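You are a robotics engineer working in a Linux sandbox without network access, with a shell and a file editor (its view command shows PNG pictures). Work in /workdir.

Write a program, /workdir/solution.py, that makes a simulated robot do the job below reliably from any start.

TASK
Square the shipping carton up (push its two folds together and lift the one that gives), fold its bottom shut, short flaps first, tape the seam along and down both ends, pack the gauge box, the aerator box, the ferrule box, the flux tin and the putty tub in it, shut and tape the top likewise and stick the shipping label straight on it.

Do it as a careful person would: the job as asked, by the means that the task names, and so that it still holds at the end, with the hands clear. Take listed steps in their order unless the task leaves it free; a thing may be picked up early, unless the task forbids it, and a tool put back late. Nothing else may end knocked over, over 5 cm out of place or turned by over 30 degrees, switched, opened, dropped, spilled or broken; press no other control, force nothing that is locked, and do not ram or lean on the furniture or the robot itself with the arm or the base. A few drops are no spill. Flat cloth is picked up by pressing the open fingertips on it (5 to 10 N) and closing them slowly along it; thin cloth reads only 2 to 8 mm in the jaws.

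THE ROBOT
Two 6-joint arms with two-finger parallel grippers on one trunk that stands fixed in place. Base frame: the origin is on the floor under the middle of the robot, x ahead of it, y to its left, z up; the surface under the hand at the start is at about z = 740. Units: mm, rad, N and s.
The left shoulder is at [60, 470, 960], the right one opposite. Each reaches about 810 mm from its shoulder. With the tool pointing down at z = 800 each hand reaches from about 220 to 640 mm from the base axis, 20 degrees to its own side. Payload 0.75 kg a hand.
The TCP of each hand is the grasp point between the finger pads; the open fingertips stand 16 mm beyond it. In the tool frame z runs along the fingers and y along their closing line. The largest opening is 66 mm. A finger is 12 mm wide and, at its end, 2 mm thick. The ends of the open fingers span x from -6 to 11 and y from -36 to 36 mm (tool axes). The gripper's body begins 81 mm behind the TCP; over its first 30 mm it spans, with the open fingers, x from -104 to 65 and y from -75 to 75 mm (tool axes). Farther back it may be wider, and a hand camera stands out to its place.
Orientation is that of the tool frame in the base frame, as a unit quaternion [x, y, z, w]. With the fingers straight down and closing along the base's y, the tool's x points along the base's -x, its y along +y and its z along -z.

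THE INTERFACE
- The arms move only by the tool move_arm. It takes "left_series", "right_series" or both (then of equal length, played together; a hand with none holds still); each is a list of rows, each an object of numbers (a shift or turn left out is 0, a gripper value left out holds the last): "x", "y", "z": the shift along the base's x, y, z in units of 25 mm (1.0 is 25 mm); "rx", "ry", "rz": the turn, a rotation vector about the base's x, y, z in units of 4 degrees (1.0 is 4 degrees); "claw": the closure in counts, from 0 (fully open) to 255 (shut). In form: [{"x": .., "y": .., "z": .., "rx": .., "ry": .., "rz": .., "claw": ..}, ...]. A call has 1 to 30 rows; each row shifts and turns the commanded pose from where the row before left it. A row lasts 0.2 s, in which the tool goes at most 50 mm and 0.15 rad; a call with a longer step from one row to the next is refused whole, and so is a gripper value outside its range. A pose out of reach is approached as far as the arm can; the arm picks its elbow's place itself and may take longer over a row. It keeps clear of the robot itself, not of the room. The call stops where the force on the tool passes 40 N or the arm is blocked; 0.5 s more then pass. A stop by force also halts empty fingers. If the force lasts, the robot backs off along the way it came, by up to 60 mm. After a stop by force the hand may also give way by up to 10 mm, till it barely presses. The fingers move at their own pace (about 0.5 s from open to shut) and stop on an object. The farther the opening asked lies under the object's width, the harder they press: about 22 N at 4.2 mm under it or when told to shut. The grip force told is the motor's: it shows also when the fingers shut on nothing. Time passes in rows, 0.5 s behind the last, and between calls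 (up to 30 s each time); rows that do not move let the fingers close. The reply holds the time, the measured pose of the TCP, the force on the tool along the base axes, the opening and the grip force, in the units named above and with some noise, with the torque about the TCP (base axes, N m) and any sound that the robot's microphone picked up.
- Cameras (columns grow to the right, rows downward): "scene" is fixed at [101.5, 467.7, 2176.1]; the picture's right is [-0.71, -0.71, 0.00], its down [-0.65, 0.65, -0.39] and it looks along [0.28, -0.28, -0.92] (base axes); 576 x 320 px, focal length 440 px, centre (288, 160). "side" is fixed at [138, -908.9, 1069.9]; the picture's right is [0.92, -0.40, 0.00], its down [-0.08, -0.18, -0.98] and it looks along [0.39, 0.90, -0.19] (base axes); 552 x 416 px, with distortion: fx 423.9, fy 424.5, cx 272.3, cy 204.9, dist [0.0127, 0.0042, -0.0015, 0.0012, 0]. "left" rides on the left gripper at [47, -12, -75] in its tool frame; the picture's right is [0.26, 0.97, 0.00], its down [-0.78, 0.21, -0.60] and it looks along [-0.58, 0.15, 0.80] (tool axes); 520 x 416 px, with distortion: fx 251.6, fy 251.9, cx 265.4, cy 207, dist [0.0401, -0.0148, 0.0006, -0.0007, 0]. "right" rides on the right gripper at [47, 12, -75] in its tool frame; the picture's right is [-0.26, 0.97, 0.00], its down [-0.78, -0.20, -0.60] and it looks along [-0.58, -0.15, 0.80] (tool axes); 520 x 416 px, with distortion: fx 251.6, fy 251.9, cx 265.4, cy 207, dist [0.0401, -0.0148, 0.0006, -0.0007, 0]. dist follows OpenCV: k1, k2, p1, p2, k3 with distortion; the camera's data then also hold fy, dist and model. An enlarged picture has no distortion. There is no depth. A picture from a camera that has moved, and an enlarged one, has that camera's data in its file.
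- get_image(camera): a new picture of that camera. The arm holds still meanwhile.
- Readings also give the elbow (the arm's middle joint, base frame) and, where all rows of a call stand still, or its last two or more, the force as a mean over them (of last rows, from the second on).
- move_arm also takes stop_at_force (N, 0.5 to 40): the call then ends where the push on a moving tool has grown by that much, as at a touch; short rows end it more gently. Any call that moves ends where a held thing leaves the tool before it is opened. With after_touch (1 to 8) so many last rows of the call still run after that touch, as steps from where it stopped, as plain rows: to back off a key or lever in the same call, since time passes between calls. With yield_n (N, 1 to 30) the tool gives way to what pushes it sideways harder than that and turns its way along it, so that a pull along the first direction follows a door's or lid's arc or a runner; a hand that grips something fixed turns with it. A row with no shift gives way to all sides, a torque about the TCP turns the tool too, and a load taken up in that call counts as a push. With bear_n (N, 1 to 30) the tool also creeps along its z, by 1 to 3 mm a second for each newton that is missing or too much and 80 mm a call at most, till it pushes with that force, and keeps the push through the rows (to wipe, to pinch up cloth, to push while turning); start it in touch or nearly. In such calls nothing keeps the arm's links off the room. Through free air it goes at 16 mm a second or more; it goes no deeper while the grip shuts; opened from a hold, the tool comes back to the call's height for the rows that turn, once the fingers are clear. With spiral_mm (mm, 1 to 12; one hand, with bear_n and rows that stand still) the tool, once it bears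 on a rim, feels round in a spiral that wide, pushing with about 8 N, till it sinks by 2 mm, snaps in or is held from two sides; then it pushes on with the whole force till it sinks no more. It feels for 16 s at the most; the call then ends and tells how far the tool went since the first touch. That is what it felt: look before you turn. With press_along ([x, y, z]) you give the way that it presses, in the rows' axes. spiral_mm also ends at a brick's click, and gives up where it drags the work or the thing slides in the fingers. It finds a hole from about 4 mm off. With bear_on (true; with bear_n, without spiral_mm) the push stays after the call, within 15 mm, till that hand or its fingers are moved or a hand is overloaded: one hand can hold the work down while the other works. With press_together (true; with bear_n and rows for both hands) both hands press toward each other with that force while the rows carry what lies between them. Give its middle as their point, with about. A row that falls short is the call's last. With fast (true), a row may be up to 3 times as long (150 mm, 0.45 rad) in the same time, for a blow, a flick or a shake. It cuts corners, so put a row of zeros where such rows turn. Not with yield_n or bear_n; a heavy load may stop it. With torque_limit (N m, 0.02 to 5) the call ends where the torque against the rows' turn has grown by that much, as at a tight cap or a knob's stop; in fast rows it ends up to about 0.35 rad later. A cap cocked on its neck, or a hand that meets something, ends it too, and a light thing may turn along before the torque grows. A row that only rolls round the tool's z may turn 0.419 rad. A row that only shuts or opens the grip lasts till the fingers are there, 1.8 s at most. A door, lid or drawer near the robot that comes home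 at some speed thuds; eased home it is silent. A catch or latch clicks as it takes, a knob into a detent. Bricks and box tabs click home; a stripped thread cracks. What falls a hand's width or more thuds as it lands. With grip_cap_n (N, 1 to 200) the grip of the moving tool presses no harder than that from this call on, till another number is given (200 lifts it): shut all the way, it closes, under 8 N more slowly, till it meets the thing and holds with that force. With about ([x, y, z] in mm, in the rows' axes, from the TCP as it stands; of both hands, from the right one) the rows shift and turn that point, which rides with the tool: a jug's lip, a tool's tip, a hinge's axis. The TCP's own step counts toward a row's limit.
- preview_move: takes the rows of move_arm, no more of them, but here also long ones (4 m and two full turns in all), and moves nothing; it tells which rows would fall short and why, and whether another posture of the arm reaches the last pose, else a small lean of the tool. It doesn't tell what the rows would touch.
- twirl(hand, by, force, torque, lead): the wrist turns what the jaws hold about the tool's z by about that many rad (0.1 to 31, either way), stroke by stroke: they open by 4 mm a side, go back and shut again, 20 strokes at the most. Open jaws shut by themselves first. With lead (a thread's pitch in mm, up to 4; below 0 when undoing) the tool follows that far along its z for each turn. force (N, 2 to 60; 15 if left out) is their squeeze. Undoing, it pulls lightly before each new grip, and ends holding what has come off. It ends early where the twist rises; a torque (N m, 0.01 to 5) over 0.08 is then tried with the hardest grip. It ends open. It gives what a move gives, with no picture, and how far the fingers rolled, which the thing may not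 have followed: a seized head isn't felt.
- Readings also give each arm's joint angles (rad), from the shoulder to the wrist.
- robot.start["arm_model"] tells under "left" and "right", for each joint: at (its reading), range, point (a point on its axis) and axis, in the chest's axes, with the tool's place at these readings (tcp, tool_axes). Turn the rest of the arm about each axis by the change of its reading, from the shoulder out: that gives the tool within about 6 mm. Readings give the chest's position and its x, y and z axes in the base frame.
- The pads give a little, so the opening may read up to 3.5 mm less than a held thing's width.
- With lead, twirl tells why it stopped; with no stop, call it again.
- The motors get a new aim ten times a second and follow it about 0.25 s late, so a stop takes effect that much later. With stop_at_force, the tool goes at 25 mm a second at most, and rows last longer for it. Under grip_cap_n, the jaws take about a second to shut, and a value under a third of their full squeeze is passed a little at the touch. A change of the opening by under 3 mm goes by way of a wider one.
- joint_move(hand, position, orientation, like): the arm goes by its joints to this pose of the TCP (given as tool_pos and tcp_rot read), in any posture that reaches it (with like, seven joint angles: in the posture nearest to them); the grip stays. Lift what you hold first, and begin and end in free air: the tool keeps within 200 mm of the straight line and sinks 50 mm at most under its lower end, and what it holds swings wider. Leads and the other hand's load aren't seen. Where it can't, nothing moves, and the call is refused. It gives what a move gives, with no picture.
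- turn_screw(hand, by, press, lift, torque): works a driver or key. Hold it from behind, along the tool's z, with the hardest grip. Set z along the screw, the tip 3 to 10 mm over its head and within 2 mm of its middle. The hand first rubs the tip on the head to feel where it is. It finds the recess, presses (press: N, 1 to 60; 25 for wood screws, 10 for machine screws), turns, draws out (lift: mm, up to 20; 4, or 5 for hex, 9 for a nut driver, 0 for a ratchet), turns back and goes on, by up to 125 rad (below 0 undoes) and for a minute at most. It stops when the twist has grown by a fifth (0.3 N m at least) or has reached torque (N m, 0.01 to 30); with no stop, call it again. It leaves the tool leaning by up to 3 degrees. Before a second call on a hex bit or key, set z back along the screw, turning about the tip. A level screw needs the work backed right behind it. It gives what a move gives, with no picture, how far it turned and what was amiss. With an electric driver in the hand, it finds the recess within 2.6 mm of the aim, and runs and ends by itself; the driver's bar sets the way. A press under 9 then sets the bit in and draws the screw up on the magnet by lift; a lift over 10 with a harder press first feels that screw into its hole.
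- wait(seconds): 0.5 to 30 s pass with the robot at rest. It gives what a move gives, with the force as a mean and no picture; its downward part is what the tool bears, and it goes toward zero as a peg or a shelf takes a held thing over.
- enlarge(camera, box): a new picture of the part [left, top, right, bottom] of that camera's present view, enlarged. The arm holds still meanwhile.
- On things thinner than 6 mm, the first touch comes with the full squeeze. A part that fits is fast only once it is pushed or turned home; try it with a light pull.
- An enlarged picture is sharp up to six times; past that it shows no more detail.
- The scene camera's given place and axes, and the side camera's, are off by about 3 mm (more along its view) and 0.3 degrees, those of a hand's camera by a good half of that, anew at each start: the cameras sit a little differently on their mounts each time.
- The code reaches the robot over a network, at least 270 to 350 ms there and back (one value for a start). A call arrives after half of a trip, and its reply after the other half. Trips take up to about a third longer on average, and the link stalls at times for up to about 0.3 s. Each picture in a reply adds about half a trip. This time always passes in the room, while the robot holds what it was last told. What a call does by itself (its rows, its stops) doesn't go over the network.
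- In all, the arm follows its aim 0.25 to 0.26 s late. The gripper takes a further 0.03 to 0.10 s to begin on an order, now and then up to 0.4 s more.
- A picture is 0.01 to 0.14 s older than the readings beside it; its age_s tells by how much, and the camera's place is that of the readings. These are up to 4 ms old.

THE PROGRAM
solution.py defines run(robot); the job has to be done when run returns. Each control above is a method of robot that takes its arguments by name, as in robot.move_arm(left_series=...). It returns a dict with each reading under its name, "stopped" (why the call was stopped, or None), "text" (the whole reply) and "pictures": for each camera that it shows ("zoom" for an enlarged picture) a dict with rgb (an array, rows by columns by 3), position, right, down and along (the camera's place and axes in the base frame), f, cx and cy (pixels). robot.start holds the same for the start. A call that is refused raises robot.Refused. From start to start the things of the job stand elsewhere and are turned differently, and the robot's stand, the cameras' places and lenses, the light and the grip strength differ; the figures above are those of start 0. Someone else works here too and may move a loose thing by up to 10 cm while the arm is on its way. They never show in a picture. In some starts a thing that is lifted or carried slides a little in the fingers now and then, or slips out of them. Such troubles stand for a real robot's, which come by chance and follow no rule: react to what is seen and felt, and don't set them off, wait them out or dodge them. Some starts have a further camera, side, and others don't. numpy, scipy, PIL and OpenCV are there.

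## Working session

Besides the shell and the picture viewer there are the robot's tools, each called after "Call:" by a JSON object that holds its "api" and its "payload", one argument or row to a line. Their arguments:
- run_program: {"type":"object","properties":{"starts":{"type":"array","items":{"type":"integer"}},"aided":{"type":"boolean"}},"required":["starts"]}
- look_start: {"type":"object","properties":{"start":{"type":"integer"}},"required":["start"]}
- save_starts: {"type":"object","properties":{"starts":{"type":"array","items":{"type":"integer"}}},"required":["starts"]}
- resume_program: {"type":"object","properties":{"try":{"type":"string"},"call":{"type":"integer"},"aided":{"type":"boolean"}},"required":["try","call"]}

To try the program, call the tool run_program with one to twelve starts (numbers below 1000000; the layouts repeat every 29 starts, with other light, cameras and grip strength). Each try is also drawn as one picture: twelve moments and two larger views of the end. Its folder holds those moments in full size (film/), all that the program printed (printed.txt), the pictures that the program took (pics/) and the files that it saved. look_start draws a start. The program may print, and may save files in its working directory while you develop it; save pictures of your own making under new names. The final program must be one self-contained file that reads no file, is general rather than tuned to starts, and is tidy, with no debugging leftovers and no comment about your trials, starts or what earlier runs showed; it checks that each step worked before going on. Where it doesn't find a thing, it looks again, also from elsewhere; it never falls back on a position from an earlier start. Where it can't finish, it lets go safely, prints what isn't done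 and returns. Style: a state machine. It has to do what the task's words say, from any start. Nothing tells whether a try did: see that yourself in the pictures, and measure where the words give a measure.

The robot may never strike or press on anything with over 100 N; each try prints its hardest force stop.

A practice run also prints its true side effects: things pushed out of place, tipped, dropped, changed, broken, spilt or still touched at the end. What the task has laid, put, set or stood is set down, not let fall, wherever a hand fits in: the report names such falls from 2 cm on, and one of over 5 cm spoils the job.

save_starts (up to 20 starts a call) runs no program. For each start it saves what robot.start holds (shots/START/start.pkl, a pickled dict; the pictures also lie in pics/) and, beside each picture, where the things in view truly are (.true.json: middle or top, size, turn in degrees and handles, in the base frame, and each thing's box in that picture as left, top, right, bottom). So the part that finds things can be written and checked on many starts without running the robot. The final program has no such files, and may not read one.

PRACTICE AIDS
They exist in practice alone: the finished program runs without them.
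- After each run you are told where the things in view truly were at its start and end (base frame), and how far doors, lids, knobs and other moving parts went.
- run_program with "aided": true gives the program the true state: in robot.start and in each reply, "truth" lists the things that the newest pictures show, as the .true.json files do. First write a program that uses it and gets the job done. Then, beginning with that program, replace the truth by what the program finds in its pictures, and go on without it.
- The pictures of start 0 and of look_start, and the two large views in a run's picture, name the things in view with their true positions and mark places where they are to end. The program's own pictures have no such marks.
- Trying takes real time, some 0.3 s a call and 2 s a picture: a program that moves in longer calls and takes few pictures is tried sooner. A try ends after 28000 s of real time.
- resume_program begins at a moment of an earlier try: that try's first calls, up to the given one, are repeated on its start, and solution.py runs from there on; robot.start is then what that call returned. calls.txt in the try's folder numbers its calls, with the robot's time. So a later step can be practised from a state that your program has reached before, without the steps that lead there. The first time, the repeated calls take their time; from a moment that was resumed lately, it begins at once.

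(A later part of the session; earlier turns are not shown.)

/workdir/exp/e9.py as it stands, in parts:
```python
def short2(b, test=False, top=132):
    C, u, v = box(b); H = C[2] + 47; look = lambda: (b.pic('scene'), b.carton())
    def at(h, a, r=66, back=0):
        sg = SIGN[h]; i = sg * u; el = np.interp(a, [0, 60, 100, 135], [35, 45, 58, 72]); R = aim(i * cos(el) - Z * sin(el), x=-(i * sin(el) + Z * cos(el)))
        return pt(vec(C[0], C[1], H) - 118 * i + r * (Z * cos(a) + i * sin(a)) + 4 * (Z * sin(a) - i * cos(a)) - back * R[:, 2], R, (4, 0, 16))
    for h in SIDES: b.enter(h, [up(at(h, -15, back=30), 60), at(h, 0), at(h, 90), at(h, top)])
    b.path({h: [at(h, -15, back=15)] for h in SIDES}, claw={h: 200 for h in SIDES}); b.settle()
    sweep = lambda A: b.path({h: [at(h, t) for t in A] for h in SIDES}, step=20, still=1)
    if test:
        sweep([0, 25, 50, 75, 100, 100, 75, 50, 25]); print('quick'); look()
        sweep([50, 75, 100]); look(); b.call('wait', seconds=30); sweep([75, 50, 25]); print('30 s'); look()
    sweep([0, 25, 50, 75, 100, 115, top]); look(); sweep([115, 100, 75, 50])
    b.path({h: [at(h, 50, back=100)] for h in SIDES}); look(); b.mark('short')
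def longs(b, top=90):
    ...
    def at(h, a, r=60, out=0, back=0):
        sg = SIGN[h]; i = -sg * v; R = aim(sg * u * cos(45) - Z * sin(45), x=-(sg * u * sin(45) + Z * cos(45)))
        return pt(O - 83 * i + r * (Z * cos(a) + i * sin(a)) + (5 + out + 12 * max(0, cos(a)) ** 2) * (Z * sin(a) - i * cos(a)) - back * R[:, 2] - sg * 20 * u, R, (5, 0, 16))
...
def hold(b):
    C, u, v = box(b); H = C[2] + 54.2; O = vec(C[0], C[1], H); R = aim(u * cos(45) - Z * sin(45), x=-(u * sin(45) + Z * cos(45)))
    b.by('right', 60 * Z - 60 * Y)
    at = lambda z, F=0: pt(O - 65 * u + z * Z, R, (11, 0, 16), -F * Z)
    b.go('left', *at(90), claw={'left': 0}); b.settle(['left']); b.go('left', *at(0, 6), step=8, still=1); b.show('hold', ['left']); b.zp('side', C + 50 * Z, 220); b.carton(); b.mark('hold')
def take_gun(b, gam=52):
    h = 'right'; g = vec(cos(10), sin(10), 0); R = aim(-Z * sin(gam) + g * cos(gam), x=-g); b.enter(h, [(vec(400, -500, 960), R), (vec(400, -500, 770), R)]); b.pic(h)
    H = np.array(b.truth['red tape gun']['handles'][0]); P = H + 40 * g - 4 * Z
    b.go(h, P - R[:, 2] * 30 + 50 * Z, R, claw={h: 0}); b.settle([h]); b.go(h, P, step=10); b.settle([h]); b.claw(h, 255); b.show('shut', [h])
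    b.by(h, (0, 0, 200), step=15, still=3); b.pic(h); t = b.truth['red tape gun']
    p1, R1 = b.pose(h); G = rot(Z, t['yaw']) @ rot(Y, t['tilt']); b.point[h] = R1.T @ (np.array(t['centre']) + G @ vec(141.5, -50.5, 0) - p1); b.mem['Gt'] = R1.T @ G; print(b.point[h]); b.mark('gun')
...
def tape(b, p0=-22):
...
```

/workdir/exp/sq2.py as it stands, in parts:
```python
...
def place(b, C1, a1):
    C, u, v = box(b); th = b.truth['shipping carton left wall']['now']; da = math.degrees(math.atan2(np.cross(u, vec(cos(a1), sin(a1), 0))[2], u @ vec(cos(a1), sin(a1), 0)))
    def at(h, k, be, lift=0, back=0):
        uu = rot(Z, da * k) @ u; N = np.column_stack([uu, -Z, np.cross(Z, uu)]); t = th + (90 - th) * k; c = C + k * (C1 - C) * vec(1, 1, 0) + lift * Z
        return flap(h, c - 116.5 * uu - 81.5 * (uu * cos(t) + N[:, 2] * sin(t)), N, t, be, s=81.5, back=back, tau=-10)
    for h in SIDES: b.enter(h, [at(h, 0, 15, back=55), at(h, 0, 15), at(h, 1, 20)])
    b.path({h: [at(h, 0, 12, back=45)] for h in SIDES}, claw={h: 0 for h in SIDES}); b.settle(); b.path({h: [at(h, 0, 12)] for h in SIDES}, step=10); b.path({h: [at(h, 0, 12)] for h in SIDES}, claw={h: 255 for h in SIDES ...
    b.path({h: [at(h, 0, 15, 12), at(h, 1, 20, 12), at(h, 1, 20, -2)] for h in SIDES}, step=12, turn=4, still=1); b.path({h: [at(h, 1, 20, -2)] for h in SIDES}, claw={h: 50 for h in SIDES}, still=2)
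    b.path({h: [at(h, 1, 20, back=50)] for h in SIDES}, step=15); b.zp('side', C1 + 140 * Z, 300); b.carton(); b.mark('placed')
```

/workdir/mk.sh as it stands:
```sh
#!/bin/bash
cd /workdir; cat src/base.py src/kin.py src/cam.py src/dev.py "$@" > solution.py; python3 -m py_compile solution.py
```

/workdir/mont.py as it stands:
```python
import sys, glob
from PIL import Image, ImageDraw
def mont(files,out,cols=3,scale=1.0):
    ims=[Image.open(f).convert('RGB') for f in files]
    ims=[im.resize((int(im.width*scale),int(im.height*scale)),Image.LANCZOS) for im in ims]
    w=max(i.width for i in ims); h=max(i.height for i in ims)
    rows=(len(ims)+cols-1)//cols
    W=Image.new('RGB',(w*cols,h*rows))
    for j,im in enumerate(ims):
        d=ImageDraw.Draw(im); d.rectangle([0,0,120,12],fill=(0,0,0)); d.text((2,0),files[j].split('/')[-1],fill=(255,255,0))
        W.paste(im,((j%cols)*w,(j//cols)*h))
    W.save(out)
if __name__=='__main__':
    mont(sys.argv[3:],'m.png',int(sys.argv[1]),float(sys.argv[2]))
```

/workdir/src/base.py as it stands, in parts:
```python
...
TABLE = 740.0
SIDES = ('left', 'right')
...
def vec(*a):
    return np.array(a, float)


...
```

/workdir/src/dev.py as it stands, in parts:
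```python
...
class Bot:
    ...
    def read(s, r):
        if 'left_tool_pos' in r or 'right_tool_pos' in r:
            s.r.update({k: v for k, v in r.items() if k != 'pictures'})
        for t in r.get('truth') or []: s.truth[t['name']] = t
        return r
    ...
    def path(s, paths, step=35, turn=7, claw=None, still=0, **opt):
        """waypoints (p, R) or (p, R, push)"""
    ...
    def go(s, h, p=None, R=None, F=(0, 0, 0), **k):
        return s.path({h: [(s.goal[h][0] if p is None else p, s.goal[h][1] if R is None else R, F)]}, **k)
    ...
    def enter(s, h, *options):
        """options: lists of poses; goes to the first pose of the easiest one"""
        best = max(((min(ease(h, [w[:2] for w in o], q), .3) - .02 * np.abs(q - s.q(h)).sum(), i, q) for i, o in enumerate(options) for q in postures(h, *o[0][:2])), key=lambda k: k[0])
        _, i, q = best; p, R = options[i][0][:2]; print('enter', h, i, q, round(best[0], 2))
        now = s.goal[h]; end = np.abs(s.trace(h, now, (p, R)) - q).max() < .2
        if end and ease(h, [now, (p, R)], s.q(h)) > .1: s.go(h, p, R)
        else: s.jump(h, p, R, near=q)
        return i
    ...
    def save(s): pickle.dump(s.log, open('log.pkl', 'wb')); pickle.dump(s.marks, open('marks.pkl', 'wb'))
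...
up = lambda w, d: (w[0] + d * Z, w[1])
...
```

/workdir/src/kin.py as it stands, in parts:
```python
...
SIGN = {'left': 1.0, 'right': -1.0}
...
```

Call:
{"api": "run_program", "payload": {
  "starts": [15,18,7],
  "aided": true
}}

```text
start 15: the program crashed; ended at 206 s after 76 calls; force stops 0; side effects: none; picture: runs/016_start15/film.png
truly, at the start (base frame, mm): shipping carton middle [488.0, -7.0, 742.0], turned -87.0 degrees; gauge box middle [335.0, 358.0, 758.0], turned 168.0 degrees; shipping carton inside top [443.0, -10.0, 828.0], turned -87.0 degrees; aerator box middle [601.0, 275.0, 755.0], turned -17.0 degrees; ferrule box middle [498.0, 234.0, 754.0], turned 122.0 degrees; flux tin middle [503.0, 367.0, 752.0], turned -37.0 degrees; putty tub middle [379.0, 246.0, 759.0], turned 8.0 degrees; shipping label middle [698.0, -391.0, 815.0], turned -83.0 degrees; shipping carton front bottom flap middle [394.0, -12.0, 742.0], turned to 0.0 degrees (shut 90.0, open 0.0); shipping carton left bottom flap middle [396.0, 23.0, 749.0], turned to 0.0 degrees (shut 90.0, open 0.0); shipping carton back bottom flap middle [402.0, -182.0, 752.0], turned to 0.0 degrees (shut 90.0, open 0.0); shipping carton left wall middle [486.0, 28.0, 749.0], turned to 2.0 degrees (shut 90.0, open 0.0); shipping carton right bottom flap middle [408.0, -217.0, 745.0], turned to -0.0 degrees (shut 90.0, open 0.0); shipping carton back wall middle [496.0, -177.0, 752.0], turned to 178.0 degrees (shut 90.0, open 0.0); shipping carton right wall middle [498.0, -212.0, 745.0], turned to 2.0 degrees (shut 90.0, open 0.0); shipping carton left top flap middle [576.0, 32.0, 749.0], turned to 0.0 degrees (shut 90.0, open 0.0)
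truly, at the end (base frame, mm): shipping carton middle [266.0, -235.0, 876.0], turned -74.0 degrees; gauge box middle [335.0, 358.0, 758.0], turned 168.0 degrees; shipping carton inside top [350.0, -212.0, 921.0], turned -74.0 degrees; aerator box middle [601.0, 275.0, 755.0], turned -17.0 degrees; ferrule box middle [499.0, 179.0, 754.0], turned 123.0 degrees; flux tin middle [503.0, 367.0, 752.0], turned -37.0 degrees; putty tub middle [379.0, 246.0, 759.0], turned 8.0 degrees; shipping label middle [698.0, -391.0, 815.0], turned -83.0 degrees; shipping carton left bottom flap middle [327.0, -135.0, 944.0], turned to 61.6 degrees (shut 90.0, open 0.0); shipping carton right bottom flap middle [374.0, -294.0, 941.0], turned to 65.6 degrees (shut 90.0, open 0.0); shipping carton left wall middle [318.0, -98.0, 876.0], turned to 87.7 degrees (shut 90.0, open 0.0); shipping carton right wall middle [384.0, -332.0, 876.0], turned to 87.7 degrees (shut 90.0, open 0.0); shipping carton front bottom flap middle [265.0, -235.0, 970.0], turned to -1.4 degrees (shut 90.0, open 0.0); shipping carton back bottom flap middle [436.0, -195.0, 970.0], turned to -1.4 degrees (shut 90.0, open 0.0); shipping carton back wall middle [435.0, -195.0, 876.0], turned to 92.3 degrees (shut 90.0, open 0.0); shipping carton left top flap middle [318.0, -97.0, 787.0], turned to -0.4 degrees (shut 90.0, open 0.0)
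truly, parts that move: shipping carton front bottom flap turns from 90 (shut) to 0 (open) degrees: 0 at the start, -1.5 to 0.4 on the way, -1.4 at the end; shipping carton left bottom flap turns from 90 (shut) to 0 (open) degrees: 0 at the start, -14.7 to 104.5 on the way, 61.6 at the end; shipping carton back bottom flap turns from 90 (shut) to 0 (open) degrees: 0 at the start, -1.9 to 0 on the way, -1.4 at the end; shipping carton left wall turns from 90 (shut) to 0 (open) degrees: 2 at the start, 2 to 134.9 on the way, 87.7 at the end; shipping carton right bottom flap turns from 90 (shut) to 0 (open) degrees: -0 at the start, -15.2 to 116.7 on the way, 65.6 at the end; shipping carton back wall turns from 90 (shut) to 0 (open) degrees: 178 at the start, 45.1 to 178 on the way, 92.3 at the end; shipping carton right wall turns from 90 (shut) to 0 (open) degrees: 2 at the start, 2 to 134.9 on the way, 87.7 at the end; shipping carton left top flap turns from 90 (shut) to 0 (open) degrees: 0 at the start, -0.5 to 0 on the way, -0.4 at the end
b=-4 [[302.0, -18.0, 876.0], -89.0, 90]
MARK upright 45
    lb=-2 lw=87 rb=-4 [[302.0, -18.0, 876.0], -89.0, 90]
enter left 0 [0.79 0.16 1.48 0.07 1.2  0.77] 0.28
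enter right 0 [0.72 0.07 1.6  0.07 1.17 0.76] 0.19
[53] regrip l p[386. 113. 985.] e[-2.  3.  1.] r[2. 1. 0.] F[-2.  3.  0.] T[-0.1 -0.   0.1] w0.0
[53] regrip r p[ 390. -154.  980.] e[-1. -2. -4.] r[-1.  1.  0.] F[-1. -1.  2.] T[-0.  -0.  -0.1] w0.1
    bb=-2 bt=1 lw=78 rb=-4 [[268.0, -222.0, 876.0], -72.0, 90]
MARK placed 57
    bb=-2 bt=1 lw=78 rb=-4 [[268.0, -222.0, 876.0], -72.0, 90]
enter left 0 [ 1.08  0.18  1.57  0.33  0.46 -0.4 ] -1.07
enter right 0 [-0.16  0.16  1.6   0.86  1.83 -2.01] 0.23
quick
    bb=-2 bt=1 fb=-2 lb=48 lw=88 rb=46 [[268.0, -236.0, 876.0], -75.0, 90]
    bb=-2 bt=1 fb=-2 lb=99 lw=88 rb=97 [[268.0, -235.0, 876.0], -75.0, 90]
30 s
    bb=-1 bt=1 fb=-1 lb=60 lw=88 rb=59 [[266.0, -234.0, 876.0], -75.0, 90]
UNREACH left [ 334.56 -156.86  929.27] [ 1.15  1.02  0.41  0.04  1.17 -0.2 ]
STOP 
left hand out of reach, approached as far as the arm can: row 11 (row 11: the arm is stretched; short by 11.0 mm and 0.
    bb=-1 bt=1 fb=-1 lb=104 lw=88 rb=112 [[267.0, -235.0, 876.0], -75.0, 90]
UNREACH left [ 335.79 -155.92  914.87] [ 1.15  1.1   0.28  0.04  1.26 -0.2 ]
STOP 
left hand out of reach, approached as far as the arm can: row 1 (row 1: the arm is stretched; short by 11.0 mm and 0.05
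    bb=-1 bt=1 fb=-1 lb=62 lw=88 rb=66 [[266.0, -235.0, 876.0], -74.0, 90]
MARK short 75
    bb=-1 bt=1 fb=-1 lb=62 lw=88 rb=66 [[266.0, -235.0, 876.0], -74.0, 90]
Traceback (most recent call last):
  File "solution.py", line 447, in run
    place(b, vec(390, -125, TABLE), -70); short2(b, k == 0); longs(b); hold(b); take_gun(b, (88, 75, 88)[k]); tape(b)
                                                             ~~~~~^^^
  File "solution.py", line 406, in longs
    for h in SIDES: b.enter(h, [up(at(h, 0, out=15), 60), at(h, 0), at(h, 90)])
                    ~~~~~~~^^^^^^^^^^^^^^^^^^^^^^^^^^^^^^^^^^^^^^^^^^^^^^^^^^^^
  File "solution.py", line 273, in enter
    best = max(((min(ease(h, [w[:2] for w in o], q), .3) - .02 * np.abs(q - s.q(h)).sum(), i, q) for i, o in enumerate(options) for q in postures(h, *o[0][:2])), key=lambda k: k[0])
ValueError: max() iterable argument is empty

start 18: the program ran to its end; ended at 82 s after 41 calls; force stops 0; side effects: none; picture: runs/016_start18/film.png
truly, at the start (base frame, mm): shipping carton middle [465.0, 8.0, 742.0], turned -96.0 degrees; gauge box middle [347.0, 232.0, 758.0], turned -14.0 degrees; shipping carton inside top [420.0, 13.0, 828.0], turned -96.0 degrees; aerator box middle [398.0, 384.0, 755.0], turned -115.0 degrees; ferrule box middle [450.0, 286.0, 754.0], turned 101.0 degrees; flux tin middle [625.0, 279.0, 752.0], turned -6.0 degrees; putty tub middle [608.0, 358.0, 759.0], turned -124.0 degrees; shipping label middle [695.0, -375.0, 815.0], turned -90.0 degrees; shipping carton back bottom flap middle [353.0, -151.0, 752.0], turned to 0.0 degrees (shut 90.0, open 0.0); shipping carton right bottom flap middle [353.0, -186.0, 745.0], turned to -0.0 degrees (shut 90.0, open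 0.0); shipping carton front bottom flap middle [371.0, 18.0, 742.0], turned to 0.0 degrees (shut 90.0, open 0.0); shipping carton left bottom flap middle [379.0, 53.0, 749.0], turned to 0.0 degrees (shut 90.0, open 0.0); shipping carton back wall middle [446.0, -161.0, 752.0], turned to 178.0 degrees (shut 90.0, open 0.0); shipping carton right wall middle [442.0, -196.0, 745.0], turned to 2.0 degrees (shut 90.0, open 0.0); shipping carton left wall middle [468.0, 43.0, 749.0], turned to 2.0 degrees (shut 90.0, open 0.0); shipping carton back top flap middle [539.0, -171.0, 752.0], turned to 0.0 degrees (shut 90.0, open 0.0)
truly, at the end (base frame, mm): shipping carton middle [446.0, -111.0, 742.0], turned -94.0 degrees; gauge box middle [347.0, 232.0, 758.0], turned -14.0 degrees; shipping carton inside top [401.0, -108.0, 828.0], turned -94.0 degrees; aerator box middle [398.0, 384.0, 755.0], turned -115.0 degrees; ferrule box middle [451.0, 280.0, 754.0], turned 101.0 degrees; flux tin middle [625.0, 279.0, 752.0], turned -6.0 degrees; putty tub middle [608.0, 358.0, 759.0], turned -124.0 degrees; shipping label middle [695.0, -375.0, 815.0], turned -90.0 degrees; shipping carton back wall middle [442.0, -166.0, 906.0], turned to 108.9 degrees (shut 90.0, open 0.0); shipping carton back bottom flap middle [348.0, -159.0, 906.0], turned to 0.0 degrees (shut 90.0, open 0.0); shipping carton back top flap middle [535.0, -173.0, 906.0], turned to 0.0 degrees (shut 90.0, open 0.0); shipping carton right wall middle [434.0, -260.0, 824.0], turned to 71.1 degrees (shut 90.0, open 0.0); shipping carton right bottom flap middle [345.0, -253.0, 823.0], turned to -0.0 degrees (shut 90.0, open 0.0); shipping carton left bottom flap middle [363.0, -10.0, 825.0], turned to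 0.0 degrees (shut 90.0, open 0.0); shipping carton left wall middle [453.0, -17.0, 825.0], turned to 71.1 degrees (shut 90.0, open 0.0); shipping carton right top flap middle [524.0, -267.0, 823.0], turned to -0.0 degrees (shut 90.0, open 0.0)
truly, parts that move: shipping carton back bottom flap turns from 90 (shut) to 0 (open) degrees: 0 at the start, 0 to 0 on the way, 0 at the end; shipping carton right bottom flap turns from 90 (shut) to 0 (open) degrees: -0 at the start, -0 to -0 on the way, -0 at the end; shipping carton front bottom flap turns from 90 (shut) to 0 (open) degrees: 0 at the start, 0 to 0.1 on the way, 0.1 at the end; shipping carton left bottom flap turns from 90 (shut) to 0 (open) degrees: 0 at the start, 0 to 0 on the way, 0 at the end; shipping carton back wall turns from 90 (shut) to 0 (open) degrees: 178 at the start, 45 to 178 on the way, 108.9 at the end; shipping carton right wall turns from 90 (shut) to 0 (open) degrees: 2 at the start, 2 to 135 on the way, 71.1 at the end; shipping carton left wall turns from 90 (shut) to 0 (open) degrees: 2 at the start, 2 to 135 on the way, 71.1 at the end; shipping carton back top flap turns from 90 (shut) to 0 (open) degrees: 0 at the start, 0 to 0 on the way, 0 at the end
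8.] e[0. 0. 0.] r[-0. -0.  0.] F[-1.  5.  5.] T[ 0.   0.1 -0.1] w0.0
STOP 
left hand out of reach, approached as far as the arm can: row 1 (row 1: the arm would meet the robot's body; short by 1
[24] raised l p[293.  25. 867.] e[0. 0. 0.] r[0. 0. 0.] F[-0.  6.  5.] T[ 0.   0.1 -0.2] w0.0
     ["left hand out of reach, approached as far as the arm can: row 1 (row 1: the arm would meet the robot's body; short by 13.0 mm and 0.0 rad)"]
    lw=71 [[446.0, -111.0, 742.0], -94.0, 0]
enter right 0 [ 1.51 -0.06  2.69 -1.66  1.22 -0.41] 0.17
STOP right hand out of reach, approached as far as the arm can: row 2 (row 2: the arm would meet the robot's body; short by 2
STOP right hand out of reach, approached as far as the arm can: row 1 (row 1: the arm would meet the robot's body; short by 1
STOP right hand out of reach, approached as far as the arm can: row 1 (row 1: the arm would meet the robot's body; short by 8
[29] both l p[293.  24. 867.] e[ 1. -1. -0.] r[ 0. -0.  0.] F[-1.  4.  3.] T[ 0.   0.1 -0. ] w0.0
[29] both r p[ 266. -243.  917.] e[0. 0. 0.] r[0. 0. 0.] F[-1.  2.  3.] T[-0.1  0.1 -0. ] w0.0
     ["right hand out of reach, approached as far as the arm can: row 1 (row 1: the arm would meet the robot's body; short by 8.0 mm and 0.0 rad)"]
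    lw=71 [[446.0, -111.0, 742.0], -94.0, 0]
STOP 
left hand out of reach, approached as far as the arm can: row 1 (row 1: the arm would meet the robot's body; short by 1
[31] half l p[293.  24. 867.] e[0. 0. 0.] r[0. 0. 0.] F[-0.  4.  3.] T[-0. -0. -0.] w0.0
[31] half r p[ 266. -243.  917.] e[0. 0. 0.] r[0. 0. 0.] F[-1.  3.  3.] T[-0.1  0.  -0. ] w0.0
     ["left hand out of reach, approached as far as the arm can: row 1 (row 1: the arm would meet the robot's body; short by 12.0 mm and 0.017 rad)", "right hand out of reach, approached as far as the arm can: row 1 (row 1: the arm would meet the robot's body; short by 17.0 mm and 0.0 rad)"]
    lw=71 [[446.0, -111.0, 742.0], -94.0, 0]
[33] hang l p[415. 105. 995.] e[ 2. -3. -2.] r[1. 0. 1.] F[-9.  5. -2.] T[ 0.  -0.1  0. ] w0.0
[33] hang r p[ 404. -161.  991.] e[ 0. -1. -9.] r[-2.  1. -1.] F[-10.  -6.  -2.] T[-0.1 -0.1 -0.1] w0.0
    lw=71 [[446.0, -111.0, 742.0], -94.0, 0]
[35] over l p[493.  74. 990.] e[ 3. -3. -7.] r[1. 1. 1.] F[-14.  11.  -4.] T[-0.1 -0.  -0. ] w0.0
[35] over r p[ 327. -126.  990.] e[ 1. -2. -9.] r[-2.  1. -1.] F[ 5.  4. -1.] T[ 0.1 -0.2  0.1] w0.0
    lw=71 [[446.0, -111.0, 742.0], -94.0, 0]
    lw=71 [[446.0, -111.0, 742.0], -94.0, 0]
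MARK upright 41

start 7: the program crashed; ended at 65 s after 30 calls; force stops 0; side effects: none; picture: runs/016_start7/film.png
truly, at the start (base frame, mm): shipping carton middle [475.0, 35.0, 742.0], turned -90.0 degrees; gauge box middle [387.0, 424.0, 758.0], turned 47.0 degrees; shipping carton inside top [430.0, 35.0, 828.0], turned -90.0 degrees; aerator box middle [664.0, 185.0, 755.0], turned -111.0 degrees; ferrule box middle [496.0, 188.0, 754.0], turned 176.0 degrees; flux tin middle [501.0, 453.0, 752.0], turned 144.0 degrees; putty tub middle [329.0, 314.0, 759.0], turned 79.0 degrees; shipping label middle [695.0, -325.0, 815.0], turned -90.0 degrees; shipping carton back bottom flap middle [381.0, -135.0, 752.0], turned to 0.0 degrees (shut 90.0, open 0.0); shipping carton front bottom flap middle [381.0, 35.0, 742.0], turned to 0.0 degrees (shut 90.0, open 0.0); shipping carton left bottom flap middle [385.0, 70.0, 749.0], turned to 0.0 degrees (shut 90.0, open 0.0); shipping carton back wall middle [475.0, -135.0, 752.0], turned to 178.0 degrees (shut 90.0, open 0.0); shipping carton left wall middle [475.0, 70.0, 749.0], turned to 2.0 degrees (shut 90.0, open 0.0); shipping carton back top flap middle [569.0, -135.0, 752.0], turned to 0.0 degrees (shut 90.0, open 0.0); shipping carton front top flap middle [569.0, 35.0, 742.0], turned to 0.0 degrees (shut 90.0, open 0.0); shipping carton left top flap middle [565.0, 70.0, 749.0], turned to 0.0 degrees (shut 90.0, open 0.0)
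truly, at the end (base frame, mm): shipping carton middle [473.0, 28.0, 742.0], turned -90.0 degrees; gauge box middle [387.0, 424.0, 758.0], turned 47.0 degrees; shipping carton inside top [429.0, 28.0, 828.0], turned -90.0 degrees; aerator box middle [664.0, 185.0, 755.0], turned -111.0 degrees; ferrule box middle [505.0, 191.0, 754.0], turned 176.0 degrees; flux tin middle [501.0, 453.0, 752.0], turned 144.0 degrees; putty tub middle [329.0, 314.0, 759.0], turned 79.0 degrees; shipping label middle [695.0, -325.0, 815.0], turned -90.0 degrees; shipping carton left bottom flap middle [384.0, 64.0, 749.0], turned to 0.0 degrees (shut 90.0, open 0.0); shipping carton front bottom flap middle [380.0, 29.0, 742.0], turned to 0.0 degrees (shut 90.0, open 0.0); shipping carton left wall middle [474.0, 63.0, 749.0], turned to 2.0 degrees (shut 90.0, open 0.0); red tape gun middle [494.0, -444.0, 769.0], turned 9.0 degrees; shipping carton left top flap middle [564.0, 63.0, 749.0], turned to 0.0 degrees (shut 90.0, open 0.0); shipping carton front top flap middle [567.0, 28.0, 742.0], turned to 0.0 degrees (shut 90.0, open 0.0); shipping carton right top flap middle [562.0, -177.0, 745.0], turned to -0.1 degrees (shut 90.0, open 0.0); shipping carton back wall middle [472.0, -142.0, 752.0], turned to 178.0 degrees (shut 90.0, open 0.0)
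truly, parts that move: shipping carton back bottom flap turns from 90 (shut) to 0 (open) degrees: 0 at the start, 0 to 0.1 on the way, 0.1 at the end; shipping carton front bottom flap turns from 90 (shut) to 0 (open) degrees: 0 at the start, 0 to 0 on the way, 0 at the end; shipping carton left bottom flap turns from 90 (shut) to 0 (open) degrees: 0 at the start, 0 to 0 on the way, 0 at the end; shipping carton back wall turns from 90 (shut) to 0 (open) degrees: 178 at the start, 178 to 178 on the way, 178 at the end; shipping carton left wall turns from 90 (shut) to 0 (open) degrees: 2 at the start, 2 to 2 on the way, 2 at the end; shipping carton back top flap turns from 90 (shut) to 0 (open) degrees: 0 at the start, 0 to 0.1 on the way, 0.1 at the end; shipping carton front top flap turns from 90 (shut) to 0 (open) degrees: 0 at the start, 0 to 0 on the way, 0 at the end; shipping carton left top flap turns from 90 (shut) to 0 (open) degrees: 0 at the start, 0 to 0 on the way, 0 at the end
 742.0], -91.0, 0]
[17] arc r p[ 471. -166.  900.] e[-4. 10. -3.] r[0. 2. 2.] F[-7. -4.  2.] T[0.1 0.  0.1] w66.3
    lw=2 [[475.0, 21.0, 742.0], -91.0, 0]
    lw=2 [[473.0, 28.0, 742.0], -90.0, 0]
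enter left 0 [ 1.38  0.55  1.72 -1.18  1.05  0.56] 0.2
STOP 
left hand out of reach, approached as far as the arm can: row 3 (row 3: the arm would meet the robot's body; short by 1
STOP 
left hand out of reach, approached as far as the arm can: row 1 (row 1: the arm would meet the robot's body; short by 1
[24] in l p[307.  41. 783.] e[0. 0. 0.] r[0. 0. 0.] F[-2.  7.  5.] T[ 0.1 -0.   0. ] w48.0
     ["left hand out of reach, approached as far as the arm can: row 1 (row 1: the arm would meet the robot's body; short by 12.0 mm and 0.0 rad)"]
    lw=2 [[473.0, 28.0, 742.0], -90.0, 0]
STOP 
left hand out of reach, approached as far as the arm can: row 1 (row 1: the arm would meet the robot's body; short by 1
[27] shut l p[307.  40. 783.] e[ 0. -1.  0.] r[-0. -0. -0.] F[-1.  7.  4.] T[0.1 0.  0. ] w0.1
[28] raised l p[366. 108. 846.] e[ 4. -1. -3.] r[ 0. -0.  0.] F[ 2. -3.  3.] T[ 0.1  0.1 -0. ] w0.1
     ['the left wrist leant on something, up to 6 N']
    lw=2 [[473.0, 28.0, 742.0], -90.0, 0]
enter right 0 [ 1.34  0.24  2.53 -2.09  1.23  0.15] 0.15
Traceback (most recent call last):
  File "solution.py", line 445, in run
    stand(b, vec(380, -30, TABLE), -92)
    ~~~~~^^^^^^^^^^^^^^^^^^^^^^^^^^^^^^
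  File "solution.py", line 370, in stand
    b.enter('right', [up(second(70), 80), second(70), second(0)] + rest('right'))
    ~~~~~~~^^^^^^^^^^^^^^^^^^^^^^^^^^^^^^^^^^^^^^^^^^^^^^^^^^^^^^^^^^^^^^^^^^^^^^
  File "solution.py", line 277, in enter
    else: s.jump(h, p, R, near=q)
          ~~~~~~^^^^^^^^^^^^^^^^^
  File "solution.py", line 268, in jump
    r = s.call('joint_move', hand=h, position=pr.tolist(), orientation=Ro.from_matrix(Rr).as_quat().tolist(), like=np.insert(q, 2, 0).tolist())
  File "solution.py", line 193, in call
    s.n += 1; r = getattr(s.robot, name)(**k)
                  ~~~~~~~~~~~~~~~~~~~~~~^^^^^
Refused: it found no way there; nothing moved
```

```bash
cd /workdir; for s in 15 18 7; do echo == $s; sed '/MARK upright/q' runs/016_start$s/printed.txt | cut -c1-140 | head -$([ $s = 15 ] && echo 40 || echo 12); done; python3 mont.py 4 0.55 $(ls runs/016_start15/pics/*zoom.png) $(ls runs/016_start18/pics/*zoom.png | head -2) $(ls runs/016_start7/pics/*zoom.png | head -1)
```

```text
== 15
enter left 0 [ 0.47  0.48  1.57 -2.33 -0.88  0.06] 0.18
enter right 0 [ 0.    0.43  1.58  0.56  1.22 -1.84] 0.19
[10] pushed9 r p[ 507. -351.  783.] e[ 1. -1. -4.] r[ 1.  3. -1.] F[ -1. -10.  -6.] T[-0. -0. -0.] w66.0
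    lw=9 [[487.0, -57.0, 742.0], -87.0, 0]
[12] arc r p[ 507. -215.  920.] e[ 8.  3. 17.] r[2. 1. 0.] F[-4. -5.  9.] T[0.1 0.4 0.2] w65.9
    lw=84 [[492.0, -60.0, 743.0], -85.0, 1]
    lw=32 [[484.0, -65.0, 742.0], -88.0, 0]
enter left 0 [ 1.4   0.59  1.58 -1.42  1.01  1.1 ] 0.2
[22] in l p[357. -45. 809.] e[-0. -0.  5.] r[ 1.  1. -0.] F[-3.  8.  4.] T[-0.1 -0.   0.1] w47.9
    lw=32 [[484.0, -65.0, 742.0], -88.0, 0]
[25] shut l p[372. -31. 825.] e[2. 2. 4.] r[ 2.  0. -0.] F[ 0. -7. -4.] T[ 0.1 -0.2  0.2] w4.6
[26] raised l p[373.  13. 856.] e[3. 1. 6.] r[2. 1. 0.] F[ 1. -2.  3.] T[0.2 0.1 0.1] w2.6
    lb=-7 lw=60 [[491.0, -67.0, 744.0], -95.0, 2]
enter right 0 [ 1.04  0.1   2.85 -2.48  1.27  0.36] 0.02
[33] both l p[370.  12. 854.] e[-0. -0.  5.] r[ 2.  1. -0.] F[-1.  1.  3.] T[ 0.  -0.1  0.2] w2.6
[33] both r p[ 376. -248.  829.] e[-7.  4. -3.] r[-0.  1. -0.] F[1. 4. 4.] T[ 0.1  0.2 -0.4] w3.1
    lb=-8 lw=60 rb=-15 [[490.0, -71.0, 744.0], -94.0, 1]
[35] half l p[ 382.   57. 1009.] e[ 1. -1.  3.] r[2. 1. 0.] F[-1.  0. -5.] T[ 0.1 -0.   0.1] w2.6
[35] half r p[ 365. -205.  990.] e[-6.  3. -8.] r[-1.  1. -1.] F[-4. -3. -3.] T[-0.1 -0.2 -0.4] w2.4
    lb=-10 lw=66 rb=-13 [[386.0, -41.0, 843.0], -93.0, 45]
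[37] hang l p[ 418.  109. 1008.] e[ 4.  1. 11.] r[1. 1. 0.] F[-6.  9.  1.] T[ 0.3  0.1 -0.3] w3.0
[37] hang r p[ 402. -158.  992.] e[-2.  1. -8.] r[-1.  1. -1.] F[-9. -7. -3.] T[-0.4 -0.4 -0.1] w2.5
    lb=-13 lw=87 rb=-8 [[303.0, -28.0, 878.0], -90.0, 88]
[39] over l p[ 499.   82. 1005.] e[9. 6. 8.] r[1. 1. 1.] F[-12.  13.  -2.] T[ 0.2  0.  -0.2] w3.5
[39] over r p[ 321. -121.  986.] e[ -5.   2. -13.] r[-2.  1. -0.] F[ 5.  3. -2.] T[-0.4  0.1  0.1] w2.7
    lb=-11 lw=135 rb=-7 [[301.0, -29.0, 878.0], -133.0, 89]
    lb=-2 lw=87 rb=-4 [[302.0, -18.0, 876.0], -89.0, 90]
MARK upright 45
== 18
enter left 0 [ 0.42  0.52  1.51 -2.35 -1.03 -0.08] 0.17
enter right 0 [ 0.05  0.16  2.    0.63  0.99 -1.77] 0.18
[10] pushed6 r p[ 428. -340.  785.] e[-1. -7. -2.] r[ 0.  3. -0.] F[ -2. -12.  -5.] T[-0.1 -0.2  0.1] w65.9
    lw=9 [[456.0, -45.0, 742.0], -96.0, 0]
[13] arc r p[ 457. -141.  893.] e[  6. -21.  -5.] r[-1.  1.  1.] F[-17. -27.  14.] T[-0.1  0.1  0.7] w65.9
    lw=135 [[457.0, -114.0, 756.0], -95.0, 7]
    lw=83 [[450.0, -111.0, 742.0], -96.0, 0]
enter left 0 [ 1.46  0.48  1.99 -1.94  1.26  2.41] 0.17
STOP 
left hand out of reach, approached as far as the arm can: row 3 (row 3: the arm would meet the robot's body; short by 2
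STOP 
left hand out of reach, approached as far as the arm can: row 1 (row 1: the arm would meet the robot's body; short by 1
== 7
enter left 0 [ 0.38  0.44  1.65 -2.31 -0.94 -0.08] 0.18
enter right 0 [ 0.1   0.33  1.74  0.6   1.09 -1.76] 0.19
[10] pushed13 r p[ 463. -269.  789.] e[-12.  39.   2.] r[2. 3. 3.] F[-1.  0. -5.] T[ 0.1 -0.1  0. ] w66.0
    lw=2 [[475.0, 22.0, 742.0], -91.0, 0]
[14] pushed16 r p[ 458. -258.  789.] e[-17.  50.   2.] r[3. 3. 3.] F[ 0.  0. -5.] T[ 0.  -0.1  0. ] w66.3
    lw=2 [[475.0, 21.0, 742.0], -91.0, 0]
[17] arc r p[ 471. -166.  900.] e[-4. 10. -3.] r[0. 2. 2.] F[-7. -4.  2.] T[0.1 0.  0.1] w66.3
    lw=2 [[475.0, 21.0, 742.0], -91.0, 0]
    lw=2 [[473.0, 28.0, 742.0], -90.0, 0]
enter left 0 [ 1.38  0.55  1.72 -1.18  1.05  0.56] 0.2
STOP 
left hand out of reach, approached as far as the arm can: row 3 (row 3: the arm would meet the robot's body; short by 1
```

View /workdir/m.png

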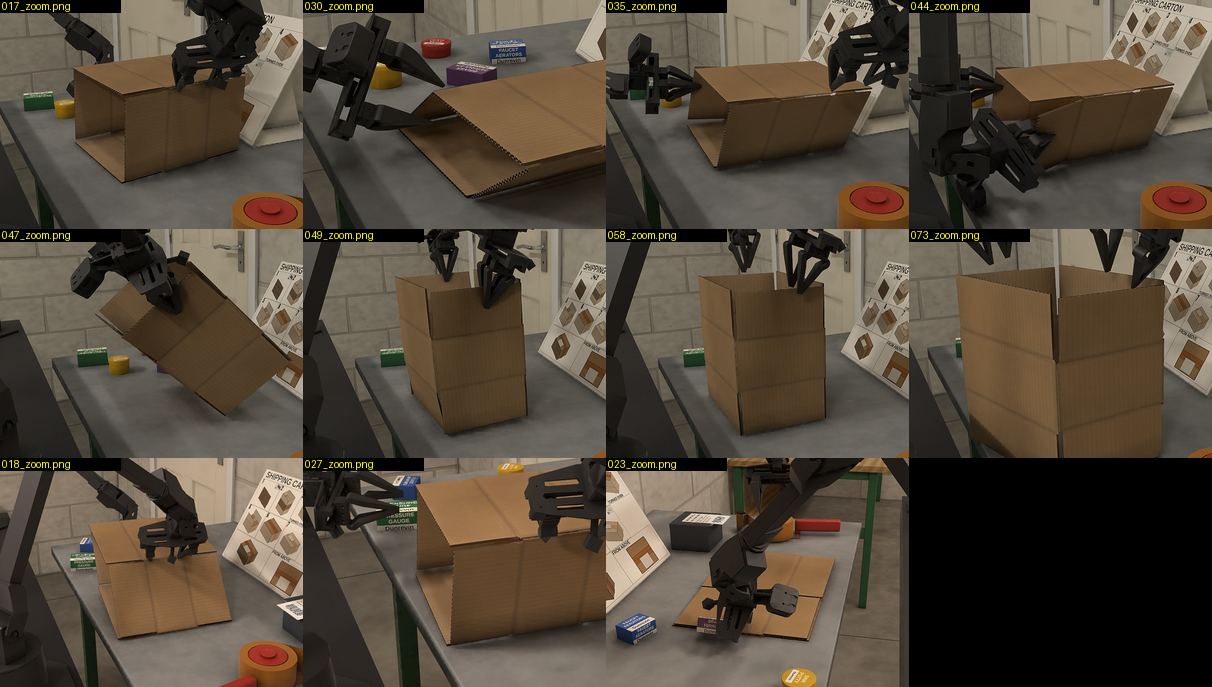

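```bash
cd /workdir
python3 - <<'EOF'
s=open('exp/sq2.py').read()
s=s.replace("    for h in SIDES: b.enter(h, [at(h, 0, 15, back=55), at(h, 0, 15), at(h, 1, 20)])","    b.path({h: [(vec(330, SIGN[h] * 280, 1080), b.goal[h][1])] for h in SIDES})\n    for h in SIDES: b.enter(h, [(vec(330, SIGN[h] * 280, 1080), at(h, 0, 15)[1]), at(h, 0, 15, back=75), at(h, 0, 15), at(h, 1, 20)]); b.go(h, *at(h, 0, 15, back=75))")
open('exp/sq2.py','w').write(s)
s=open('exp/e9.py').read()
s=s.replace("[up(at(h, -15, back=30), 60), at(h, 0)","[up(at(h, -15, back=50), 70), at(h, 0)").replace("    b.path({h: [at(h, -15, back=15)] for h in SIDES}","    b.path({h: [at(h, -15, back=50), at(h, -15, back=15)] for h in SIDES}")
open('exp/e9.py','w').write(s)
EOF
cat > exp/e10.py <<'EOF'
def run(robot):
    global RESUME
    RESUME = ('016_start15', 'upright'); b = Bot(robot)
    try:
        place(b, vec(390, -115, TABLE), -70); short2(b); longs(b); hold(b); take_gun(b, 88); tape(b)
    finally: b.save()
EOF
./mk.sh exp/sq2.py exp/e9.py exp/e10.py; sed -n 58,64p runs/016_start15/calls.txt | cut -c1-100; grep -n "" runs/016_start15/calls.txt | sed -n 43,48p | cut -c1-120
```

```text
58 145.3 s get_image
59 149.2 s move_arm
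60 152.7 s move_arm
61 154.1 s move_arm
62 155.4 s move_arm
63 156.7 s move_arm
64 161.3 s move_arm
43:43 118.0 s move_arm
44:44 119.8 s move_arm
45:45 120.1 s enlarge
46:46 120.7 s get_image
47:47 122.1 s move_arm
48:48 128.3 s move_arm
```

Call:
{"api": "resume_program", "payload": {
  "try": "016_start15",
  "call": 45,
  "aided": true
}}

```text
start 15: the program ran to its end; ended at 259 s after 81 calls; force stops 0; side effects: sold gun is still touched; picture: runs/017_start15/film.png
truly, at the start (base frame, mm): shipping carton middle [488.0, -7.0, 742.0], turned -87.0 degrees; gauge box middle [335.0, 358.0, 758.0], turned 168.0 degrees; shipping carton inside top [443.0, -10.0, 828.0], turned -87.0 degrees; aerator box middle [601.0, 275.0, 755.0], turned -17.0 degrees; ferrule box middle [498.0, 234.0, 754.0], turned 122.0 degrees; flux tin middle [503.0, 367.0, 752.0], turned -37.0 degrees; putty tub middle [379.0, 246.0, 759.0], turned 8.0 degrees; shipping label middle [698.0, -391.0, 815.0], turned -83.0 degrees; shipping carton front bottom flap middle [394.0, -12.0, 742.0], turned to 0.0 degrees (shut 90.0, open 0.0); shipping carton left bottom flap middle [396.0, 23.0, 749.0], turned to 0.0 degrees (shut 90.0, open 0.0); shipping carton back bottom flap middle [402.0, -182.0, 752.0], turned to 0.0 degrees (shut 90.0, open 0.0); shipping carton left wall middle [486.0, 28.0, 749.0], turned to 2.0 degrees (shut 90.0, open 0.0); shipping carton right bottom flap middle [408.0, -217.0, 745.0], turned to -0.0 degrees (shut 90.0, open 0.0); shipping carton back wall middle [496.0, -177.0, 752.0], turned to 178.0 degrees (shut 90.0, open 0.0); shipping carton right wall middle [498.0, -212.0, 745.0], turned to 2.0 degrees (shut 90.0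, open 0.0); shipping carton left top flap middle [576.0, 32.0, 749.0], turned to 0.0 degrees (shut 90.0, open 0.0)
truly, at the end (base frame, mm): shipping carton middle [310.0, -176.0, 876.0], turned -16.0 degrees; gauge box middle [335.0, 358.0, 758.0], turned 168.0 degrees; shipping carton inside top [334.0, -92.0, 921.0], turned -16.0 degrees; aerator box middle [601.0, 275.0, 755.0], turned -17.0 degrees; ferrule box middle [498.0, 180.0, 754.0], turned 124.0 degrees; flux tin middle [503.0, 367.0, 752.0], turned -37.0 degrees; putty tub middle [379.0, 246.0, 759.0], turned 8.0 degrees; shipping label middle [698.0, -391.0, 815.0], turned -83.0 degrees; red tape gun middle [300.0, -68.0, 1094.0], turned -3.0 degrees; shipping carton left bottom flap middle [258.0, -72.0, 940.0], turned to 66.5 degrees (shut 90.0, open 0.0); shipping carton back bottom flap middle [365.0, -10.0, 970.0], turned to -0.8 degrees (shut 90.0, open 0.0); shipping carton left wall middle [220.0, -59.0, 876.0], turned to 87.7 degrees (shut 90.0, open 0.0); shipping carton back wall middle [365.0, -11.0, 876.0], turned to 92.3 degrees (shut 90.0, open 0.0); shipping carton front bottom flap middle [310.0, -176.0, 970.0], turned to 0.3 degrees (shut 90.0, open 0.0); shipping carton right bottom flap middle [416.0, -115.0, 938.0], turned to 70.4 degrees (shut 90.0, open 0.0); shipping carton left top flap middle [220.0, -59.0, 787.0], turned to -0.3 degrees (shut 90.0, open 0.0)
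truly, parts that move: shipping carton front bottom flap turns from 90 (shut) to 0 (open) degrees: 0 at the start, 0 to 7.5 on the way, 0.3 at the end; shipping carton left bottom flap turns from 90 (shut) to 0 (open) degrees: 0 at the start, -19 to 132.3 on the way, 66.5 at the end; shipping carton back bottom flap turns from 90 (shut) to 0 (open) degrees: 0 at the start, -0.8 to 14.3 on the way, -0.8 at the end; shipping carton left wall turns from 90 (shut) to 0 (open) degrees: 2 at the start, 2 to 134.4 on the way, 87.7 at the end; shipping carton right bottom flap turns from 90 (shut) to 0 (open) degrees: -0 at the start, -17.1 to 131.8 on the way, 70.4 at the end; shipping carton back wall turns from 90 (shut) to 0 (open) degrees: 178 at the start, 45.6 to 178 on the way, 92.3 at the end; shipping carton right wall turns from 90 (shut) to 0 (open) degrees: 2 at the start, 2 to 134.4 on the way, 87.7 at the end; shipping carton left top flap turns from 90 (shut) to 0 (open) degrees: 0 at the start, -0.3 to 0 on the way, -0.3 at the end
e gun': ([382.0, -140.0, 1085.0], -24.0, 89)}
JUMP right [ 286.98  -96.42 1151.3 ] [ 1.09 -0.26  1.83 -0.35  0.71  3.  ] [ 1.11 -0.26  1.83  2.76 -0.67 -0.11]
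STOP right hand out of reach, approached as far as the arm can: row 17 (row 17: joint 6 at its end (1 is at the shoulder); sh
[118]  r p[ 270.  -80. 1138.] e[0. 0. 0.] r[0. 0. 0.] F[ 5.  3. -1.] T[ 0.  -0.   0.4] w21.7
     ['right hand out of reach, approached as far as the arm can: row 17 (row 17: joint 6 at its end (1 is at the shoulder); short by 7.0 mm and 0.017 rad)']
    bt=7 ft=-1 lb=71 lw=88 rb=70 [[314.0, -188.0, 876.0], -23.0, 90]
    {'red tape gun': ([316.0, -98.0, 1088.0], -19.0, 90)}
JUMP right [ 266.29  -78.63 1137.27] [ 1.17 -0.22  1.81 -0.39  0.74  3.04] [ 1.18 -0.22  1.82  2.73 -0.7  -0.07]
STOP right hand out of reach, approached as far as the arm can: row 2 (row 2: joint 6 at its end (1 is at the shoulder); shor
[120]  r p[ 264.  -74. 1140.] e[0. 0. 0.] r[0. 0. 0.] F[5. 6. 1.] T[-0.3  0.2  0.2] w21.7
     ['right hand out of reach, approached as far as the arm can: row 2 (row 2: joint 6 at its end (1 is at the shoulder); short by 5.0 mm and 0.017 rad)']
    bt=7 ft=-1 lb=71 lw=88 rb=70 [[314.0, -188.0, 876.0], -23.0, 90]
    {'red tape gun': ([312.0, -90.0, 1091.0], -15.0, 92)}
JUMP right [ 261.95  -72.98 1137.27] [ 1.18 -0.22  1.82 -0.39  0.72  3.04] [ 1.18 -0.22  1.83  2.76 -0.66 -0.08]
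STOP right hand out of reach, approached as far as the arm can: row 3 (row 3: joint 6 at its end (1 is at the shoulder); shor
[122]  r p[ 260.  -67. 1140.] e[0. 0. 0.] r[0. 0. 0.] F[5. 7. 0.] T[-0.5 -0.1  0.2] w21.7
     ['right hand out of reach, approached as far as the arm can: row 3 (row 3: joint 6 at its end (1 is at the shoulder); short by 5.0 mm and 0.017 rad)']
    bt=7 ft=-1 lb=71 lw=88 rb=70 [[311.0, -182.0, 876.0], -20.0, 90]
    {'red tape gun': ([307.0, -79.0, 1089.0], -9.0, 94)}
JUMP right [ 254.01  -65.24 1139.86] [ 1.18 -0.22  1.84 -0.36  0.66  3.04] [ 1.2  -0.22  1.83  2.77 -0.62 -0.06]
STOP right hand out of reach, approached as far as the arm can: row 2 (row 2: joint 6 at its end (1 is at the shoulder); shor
[124]  r p[ 252.  -59. 1145.] e[0. 0. 0.] r[0. 0. 0.] F[ 5.  5. -2.] T[-0.5 -0.2  0.3] w21.7
     ['right hand out of reach, approached as far as the arm can: row 2 (row 2: joint 6 at its end (1 is at the shoulder); short by 7.0 mm and 0.035 rad)']
    bt=7 ft=-1 lb=67 lw=88 rb=70 [[310.0, -176.0, 876.0], -16.0, 90]
    {'red tape gun': ([300.0, -68.0, 1094.0], -3.0, 96)}
```

```bash
cd /workdir; sed '/MARK half/q' runs/017_start15/printed.txt | cut -c1-140; python3 mont.py 4 0.55 $(ls runs/017_start15/pics/*zoom.png | head -12)
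```

```text
    lb=-5 lw=86 rb=-5 [[302.0, -25.0, 876.0], -89.0, 90]
enter left 0 [ 0.52 -0.28  1.83  0.16  1.31  0.47] 0.28
enter right 0 [ 0.55 -0.29  1.84  0.12  1.3   0.61] 0.2
[56] regrip l p[386. 102. 982.] e[-2.  0. -2.] r[ 1.  1. -0.] F[ 3. -4.  7.] T[ 0.1  0.2 -0. ] w2.6
[56] regrip r p[ 388. -162.  984.] e[-2. -1.  0.] r[-1.  1. -0.] F[ 0. -1.  4.] T[-0.1  0.  -0. ] w2.5
    lb=-6 lw=89 rb=-5 [[306.0, -141.0, 876.0], -70.0, 90]
MARK placed 61
    lb=-6 lw=89 rb=-5 [[306.0, -141.0, 876.0], -70.0, 90]
enter left 0 [ 0.87 -0.1   1.85  0.59  0.54 -0.73] 0.11
enter right 0 [ 0.05  0.31  1.31  0.93  1.78 -1.78] 0.23
    lb=132 lw=89 rb=132 [[306.0, -142.0, 876.0], -71.0, 90]
    lb=71 lw=89 rb=70 [[306.0, -141.0, 876.0], -71.0, 90]
MARK short 72
    lb=71 lw=89 rb=70 [[306.0, -141.0, 876.0], -71.0, 90]
enter left 0 [ 0.79  0.76  0.59  0.35  1.08 -0.49] 0.24
enter right 0 [ 0.52 -0.12  1.9   0.81  1.3  -1.6 ] 0.26
[79] long45 l p[ 483.  -29. 1006.] e[58. 43. 15.] r[ 1. -2.  6.] F[18.  1.  6.] T[ 0.1  0.2 -0.5] w0.0
[79] long45 r p[ 348. -158. 1005.] e[-4. -1. 13.] r[-0.  1.  1.] F[-16. -14.  15.] T[-0.4 -0.4 -0.5] w0.0
    bb=7 bt=7 fb=8 ft=1 lb=72 lw=90 rb=71 [[340.0, -139.0, 876.0], -60.0, 90]
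STOP stopped in row 5 (left hand): the arm was blocked (hand on something outside); the commanded pose is now the measured on
[81] long90 l p[ 493.  -19. 1007.] e[0. 0. 0.] r[0. 0. 0.] F[-3.  5. -1.] T[-0.1 -0.  -0. ] w0.0
[81] long90 r p[ 359. -151. 1005.] e[0. 0. 0.] r[0. 0. 0.] F[4. 1. 3.] T[ 0.  -0.2 -0.2] w0.0
    bb=6 bt=7 fb=7 lb=72 lw=90 rb=71 [[350.0, -134.0, 876.0], -58.0, 90]
STOP stopped in row 11 (left hand): the arm was blocked (hand on something outside); the commanded pose is now the measured o
    bb=6 bt=7 fb=7 ft=-1 lb=72 lw=90 rb=70 [[358.0, -141.0, 876.0], -53.0, 90]
MARK long 84
    bb=6 bt=7 fb=7 ft=-1 lb=72 lw=90 rb=70 [[358.0, -141.0, 876.0], -53.0, 90]
[90] hold l p[ 381.  -46. 1001.] e[ -5. -12.  51.] r[-6. -1.  1.] F[ 1. -4. 32.] T[ 0.6  2.  -0.1] w66.0
    bb=7 bt=6 ft=-1 lb=71 lw=90 rb=70 [[319.0, -207.0, 876.0], -25.0, 90]
MARK hold 91
enter right 0 [-0.09 -0.03  1.94  0.01  1.19 -0.27] 0.23
[100] shut r p[ 402. -510.  766.] e[ 4. -1.  1.] r[-1.  1.  1.] F[-3.  0. -0.] T[ 0. -0. -0.] w22.1
[-154.93  -33.5   127.22]
MARK gun 102
    bb=7 bt=7 ft=-1 lb=71 lw=90 rb=71 [[320.0, -206.0, 876.0], -25.0, 90]
enter right 0 [0.44 0.03 1.65 0.58 0.65 1.92] -1.08
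[107]  r p[ 461. -174. 1080.] e[0. 1. 1.] r[-2.  3.  1.] F[ 7.  3. -5.] T[0.1 0.3 0.2] w22.0
    bb=7 bt=7 ft=-1 lb=71 lw=90 rb=71 [[321.0, -206.0, 876.0], -25.0, 90]
    {'red tape gun': ([497.0, -194.0, 1024.0], -27.0, 88)}
[109]  r p[ 443. -170. 1080.] e[ 6. -6.  1.] r[-1.  4. -1.] F[15.  1. -4.] T[-0.4 -0.4  0. ] w21.8
    bb=7 bt=7 ft=-1 lb=71 lw=90 rb=71 [[321.0, -205.0, 877.0], -25.0, 90]
    {'red tape gun': ([480.0, -190.0, 1024.0], -26.0, 89)}
[111]  r p[ 439. -163. 1124.] e[2. 1. 1.] r[-1.  5.  0.] F[ 5. -3. -9.] T[-0.1 -0.5  0. ] w21.9
    bb=7 bt=7 ft=-1 lb=71 lw=90 rb=71 [[321.0, -205.0, 877.0], -25.0, 90]
    {'red tape gun': ([476.0, -183.0, 1069.0], -24.0, 89)}
[113]  r p[ 372. -134. 1143.] e[ 2. -0.  2.] r[-3.  3.  1.] F[6. 4. 2.] T[ 0.1 -0.   0. ] w21.8
    bb=13 bt=7 ft=-1 lb=71 lw=88 rb=87 [[319.0, -195.0, 876.0], -25.0, 91]
    {'red tape gun': ([411.0, -153.0, 1088.0], -24.0, 89)}
MARK half 115
```

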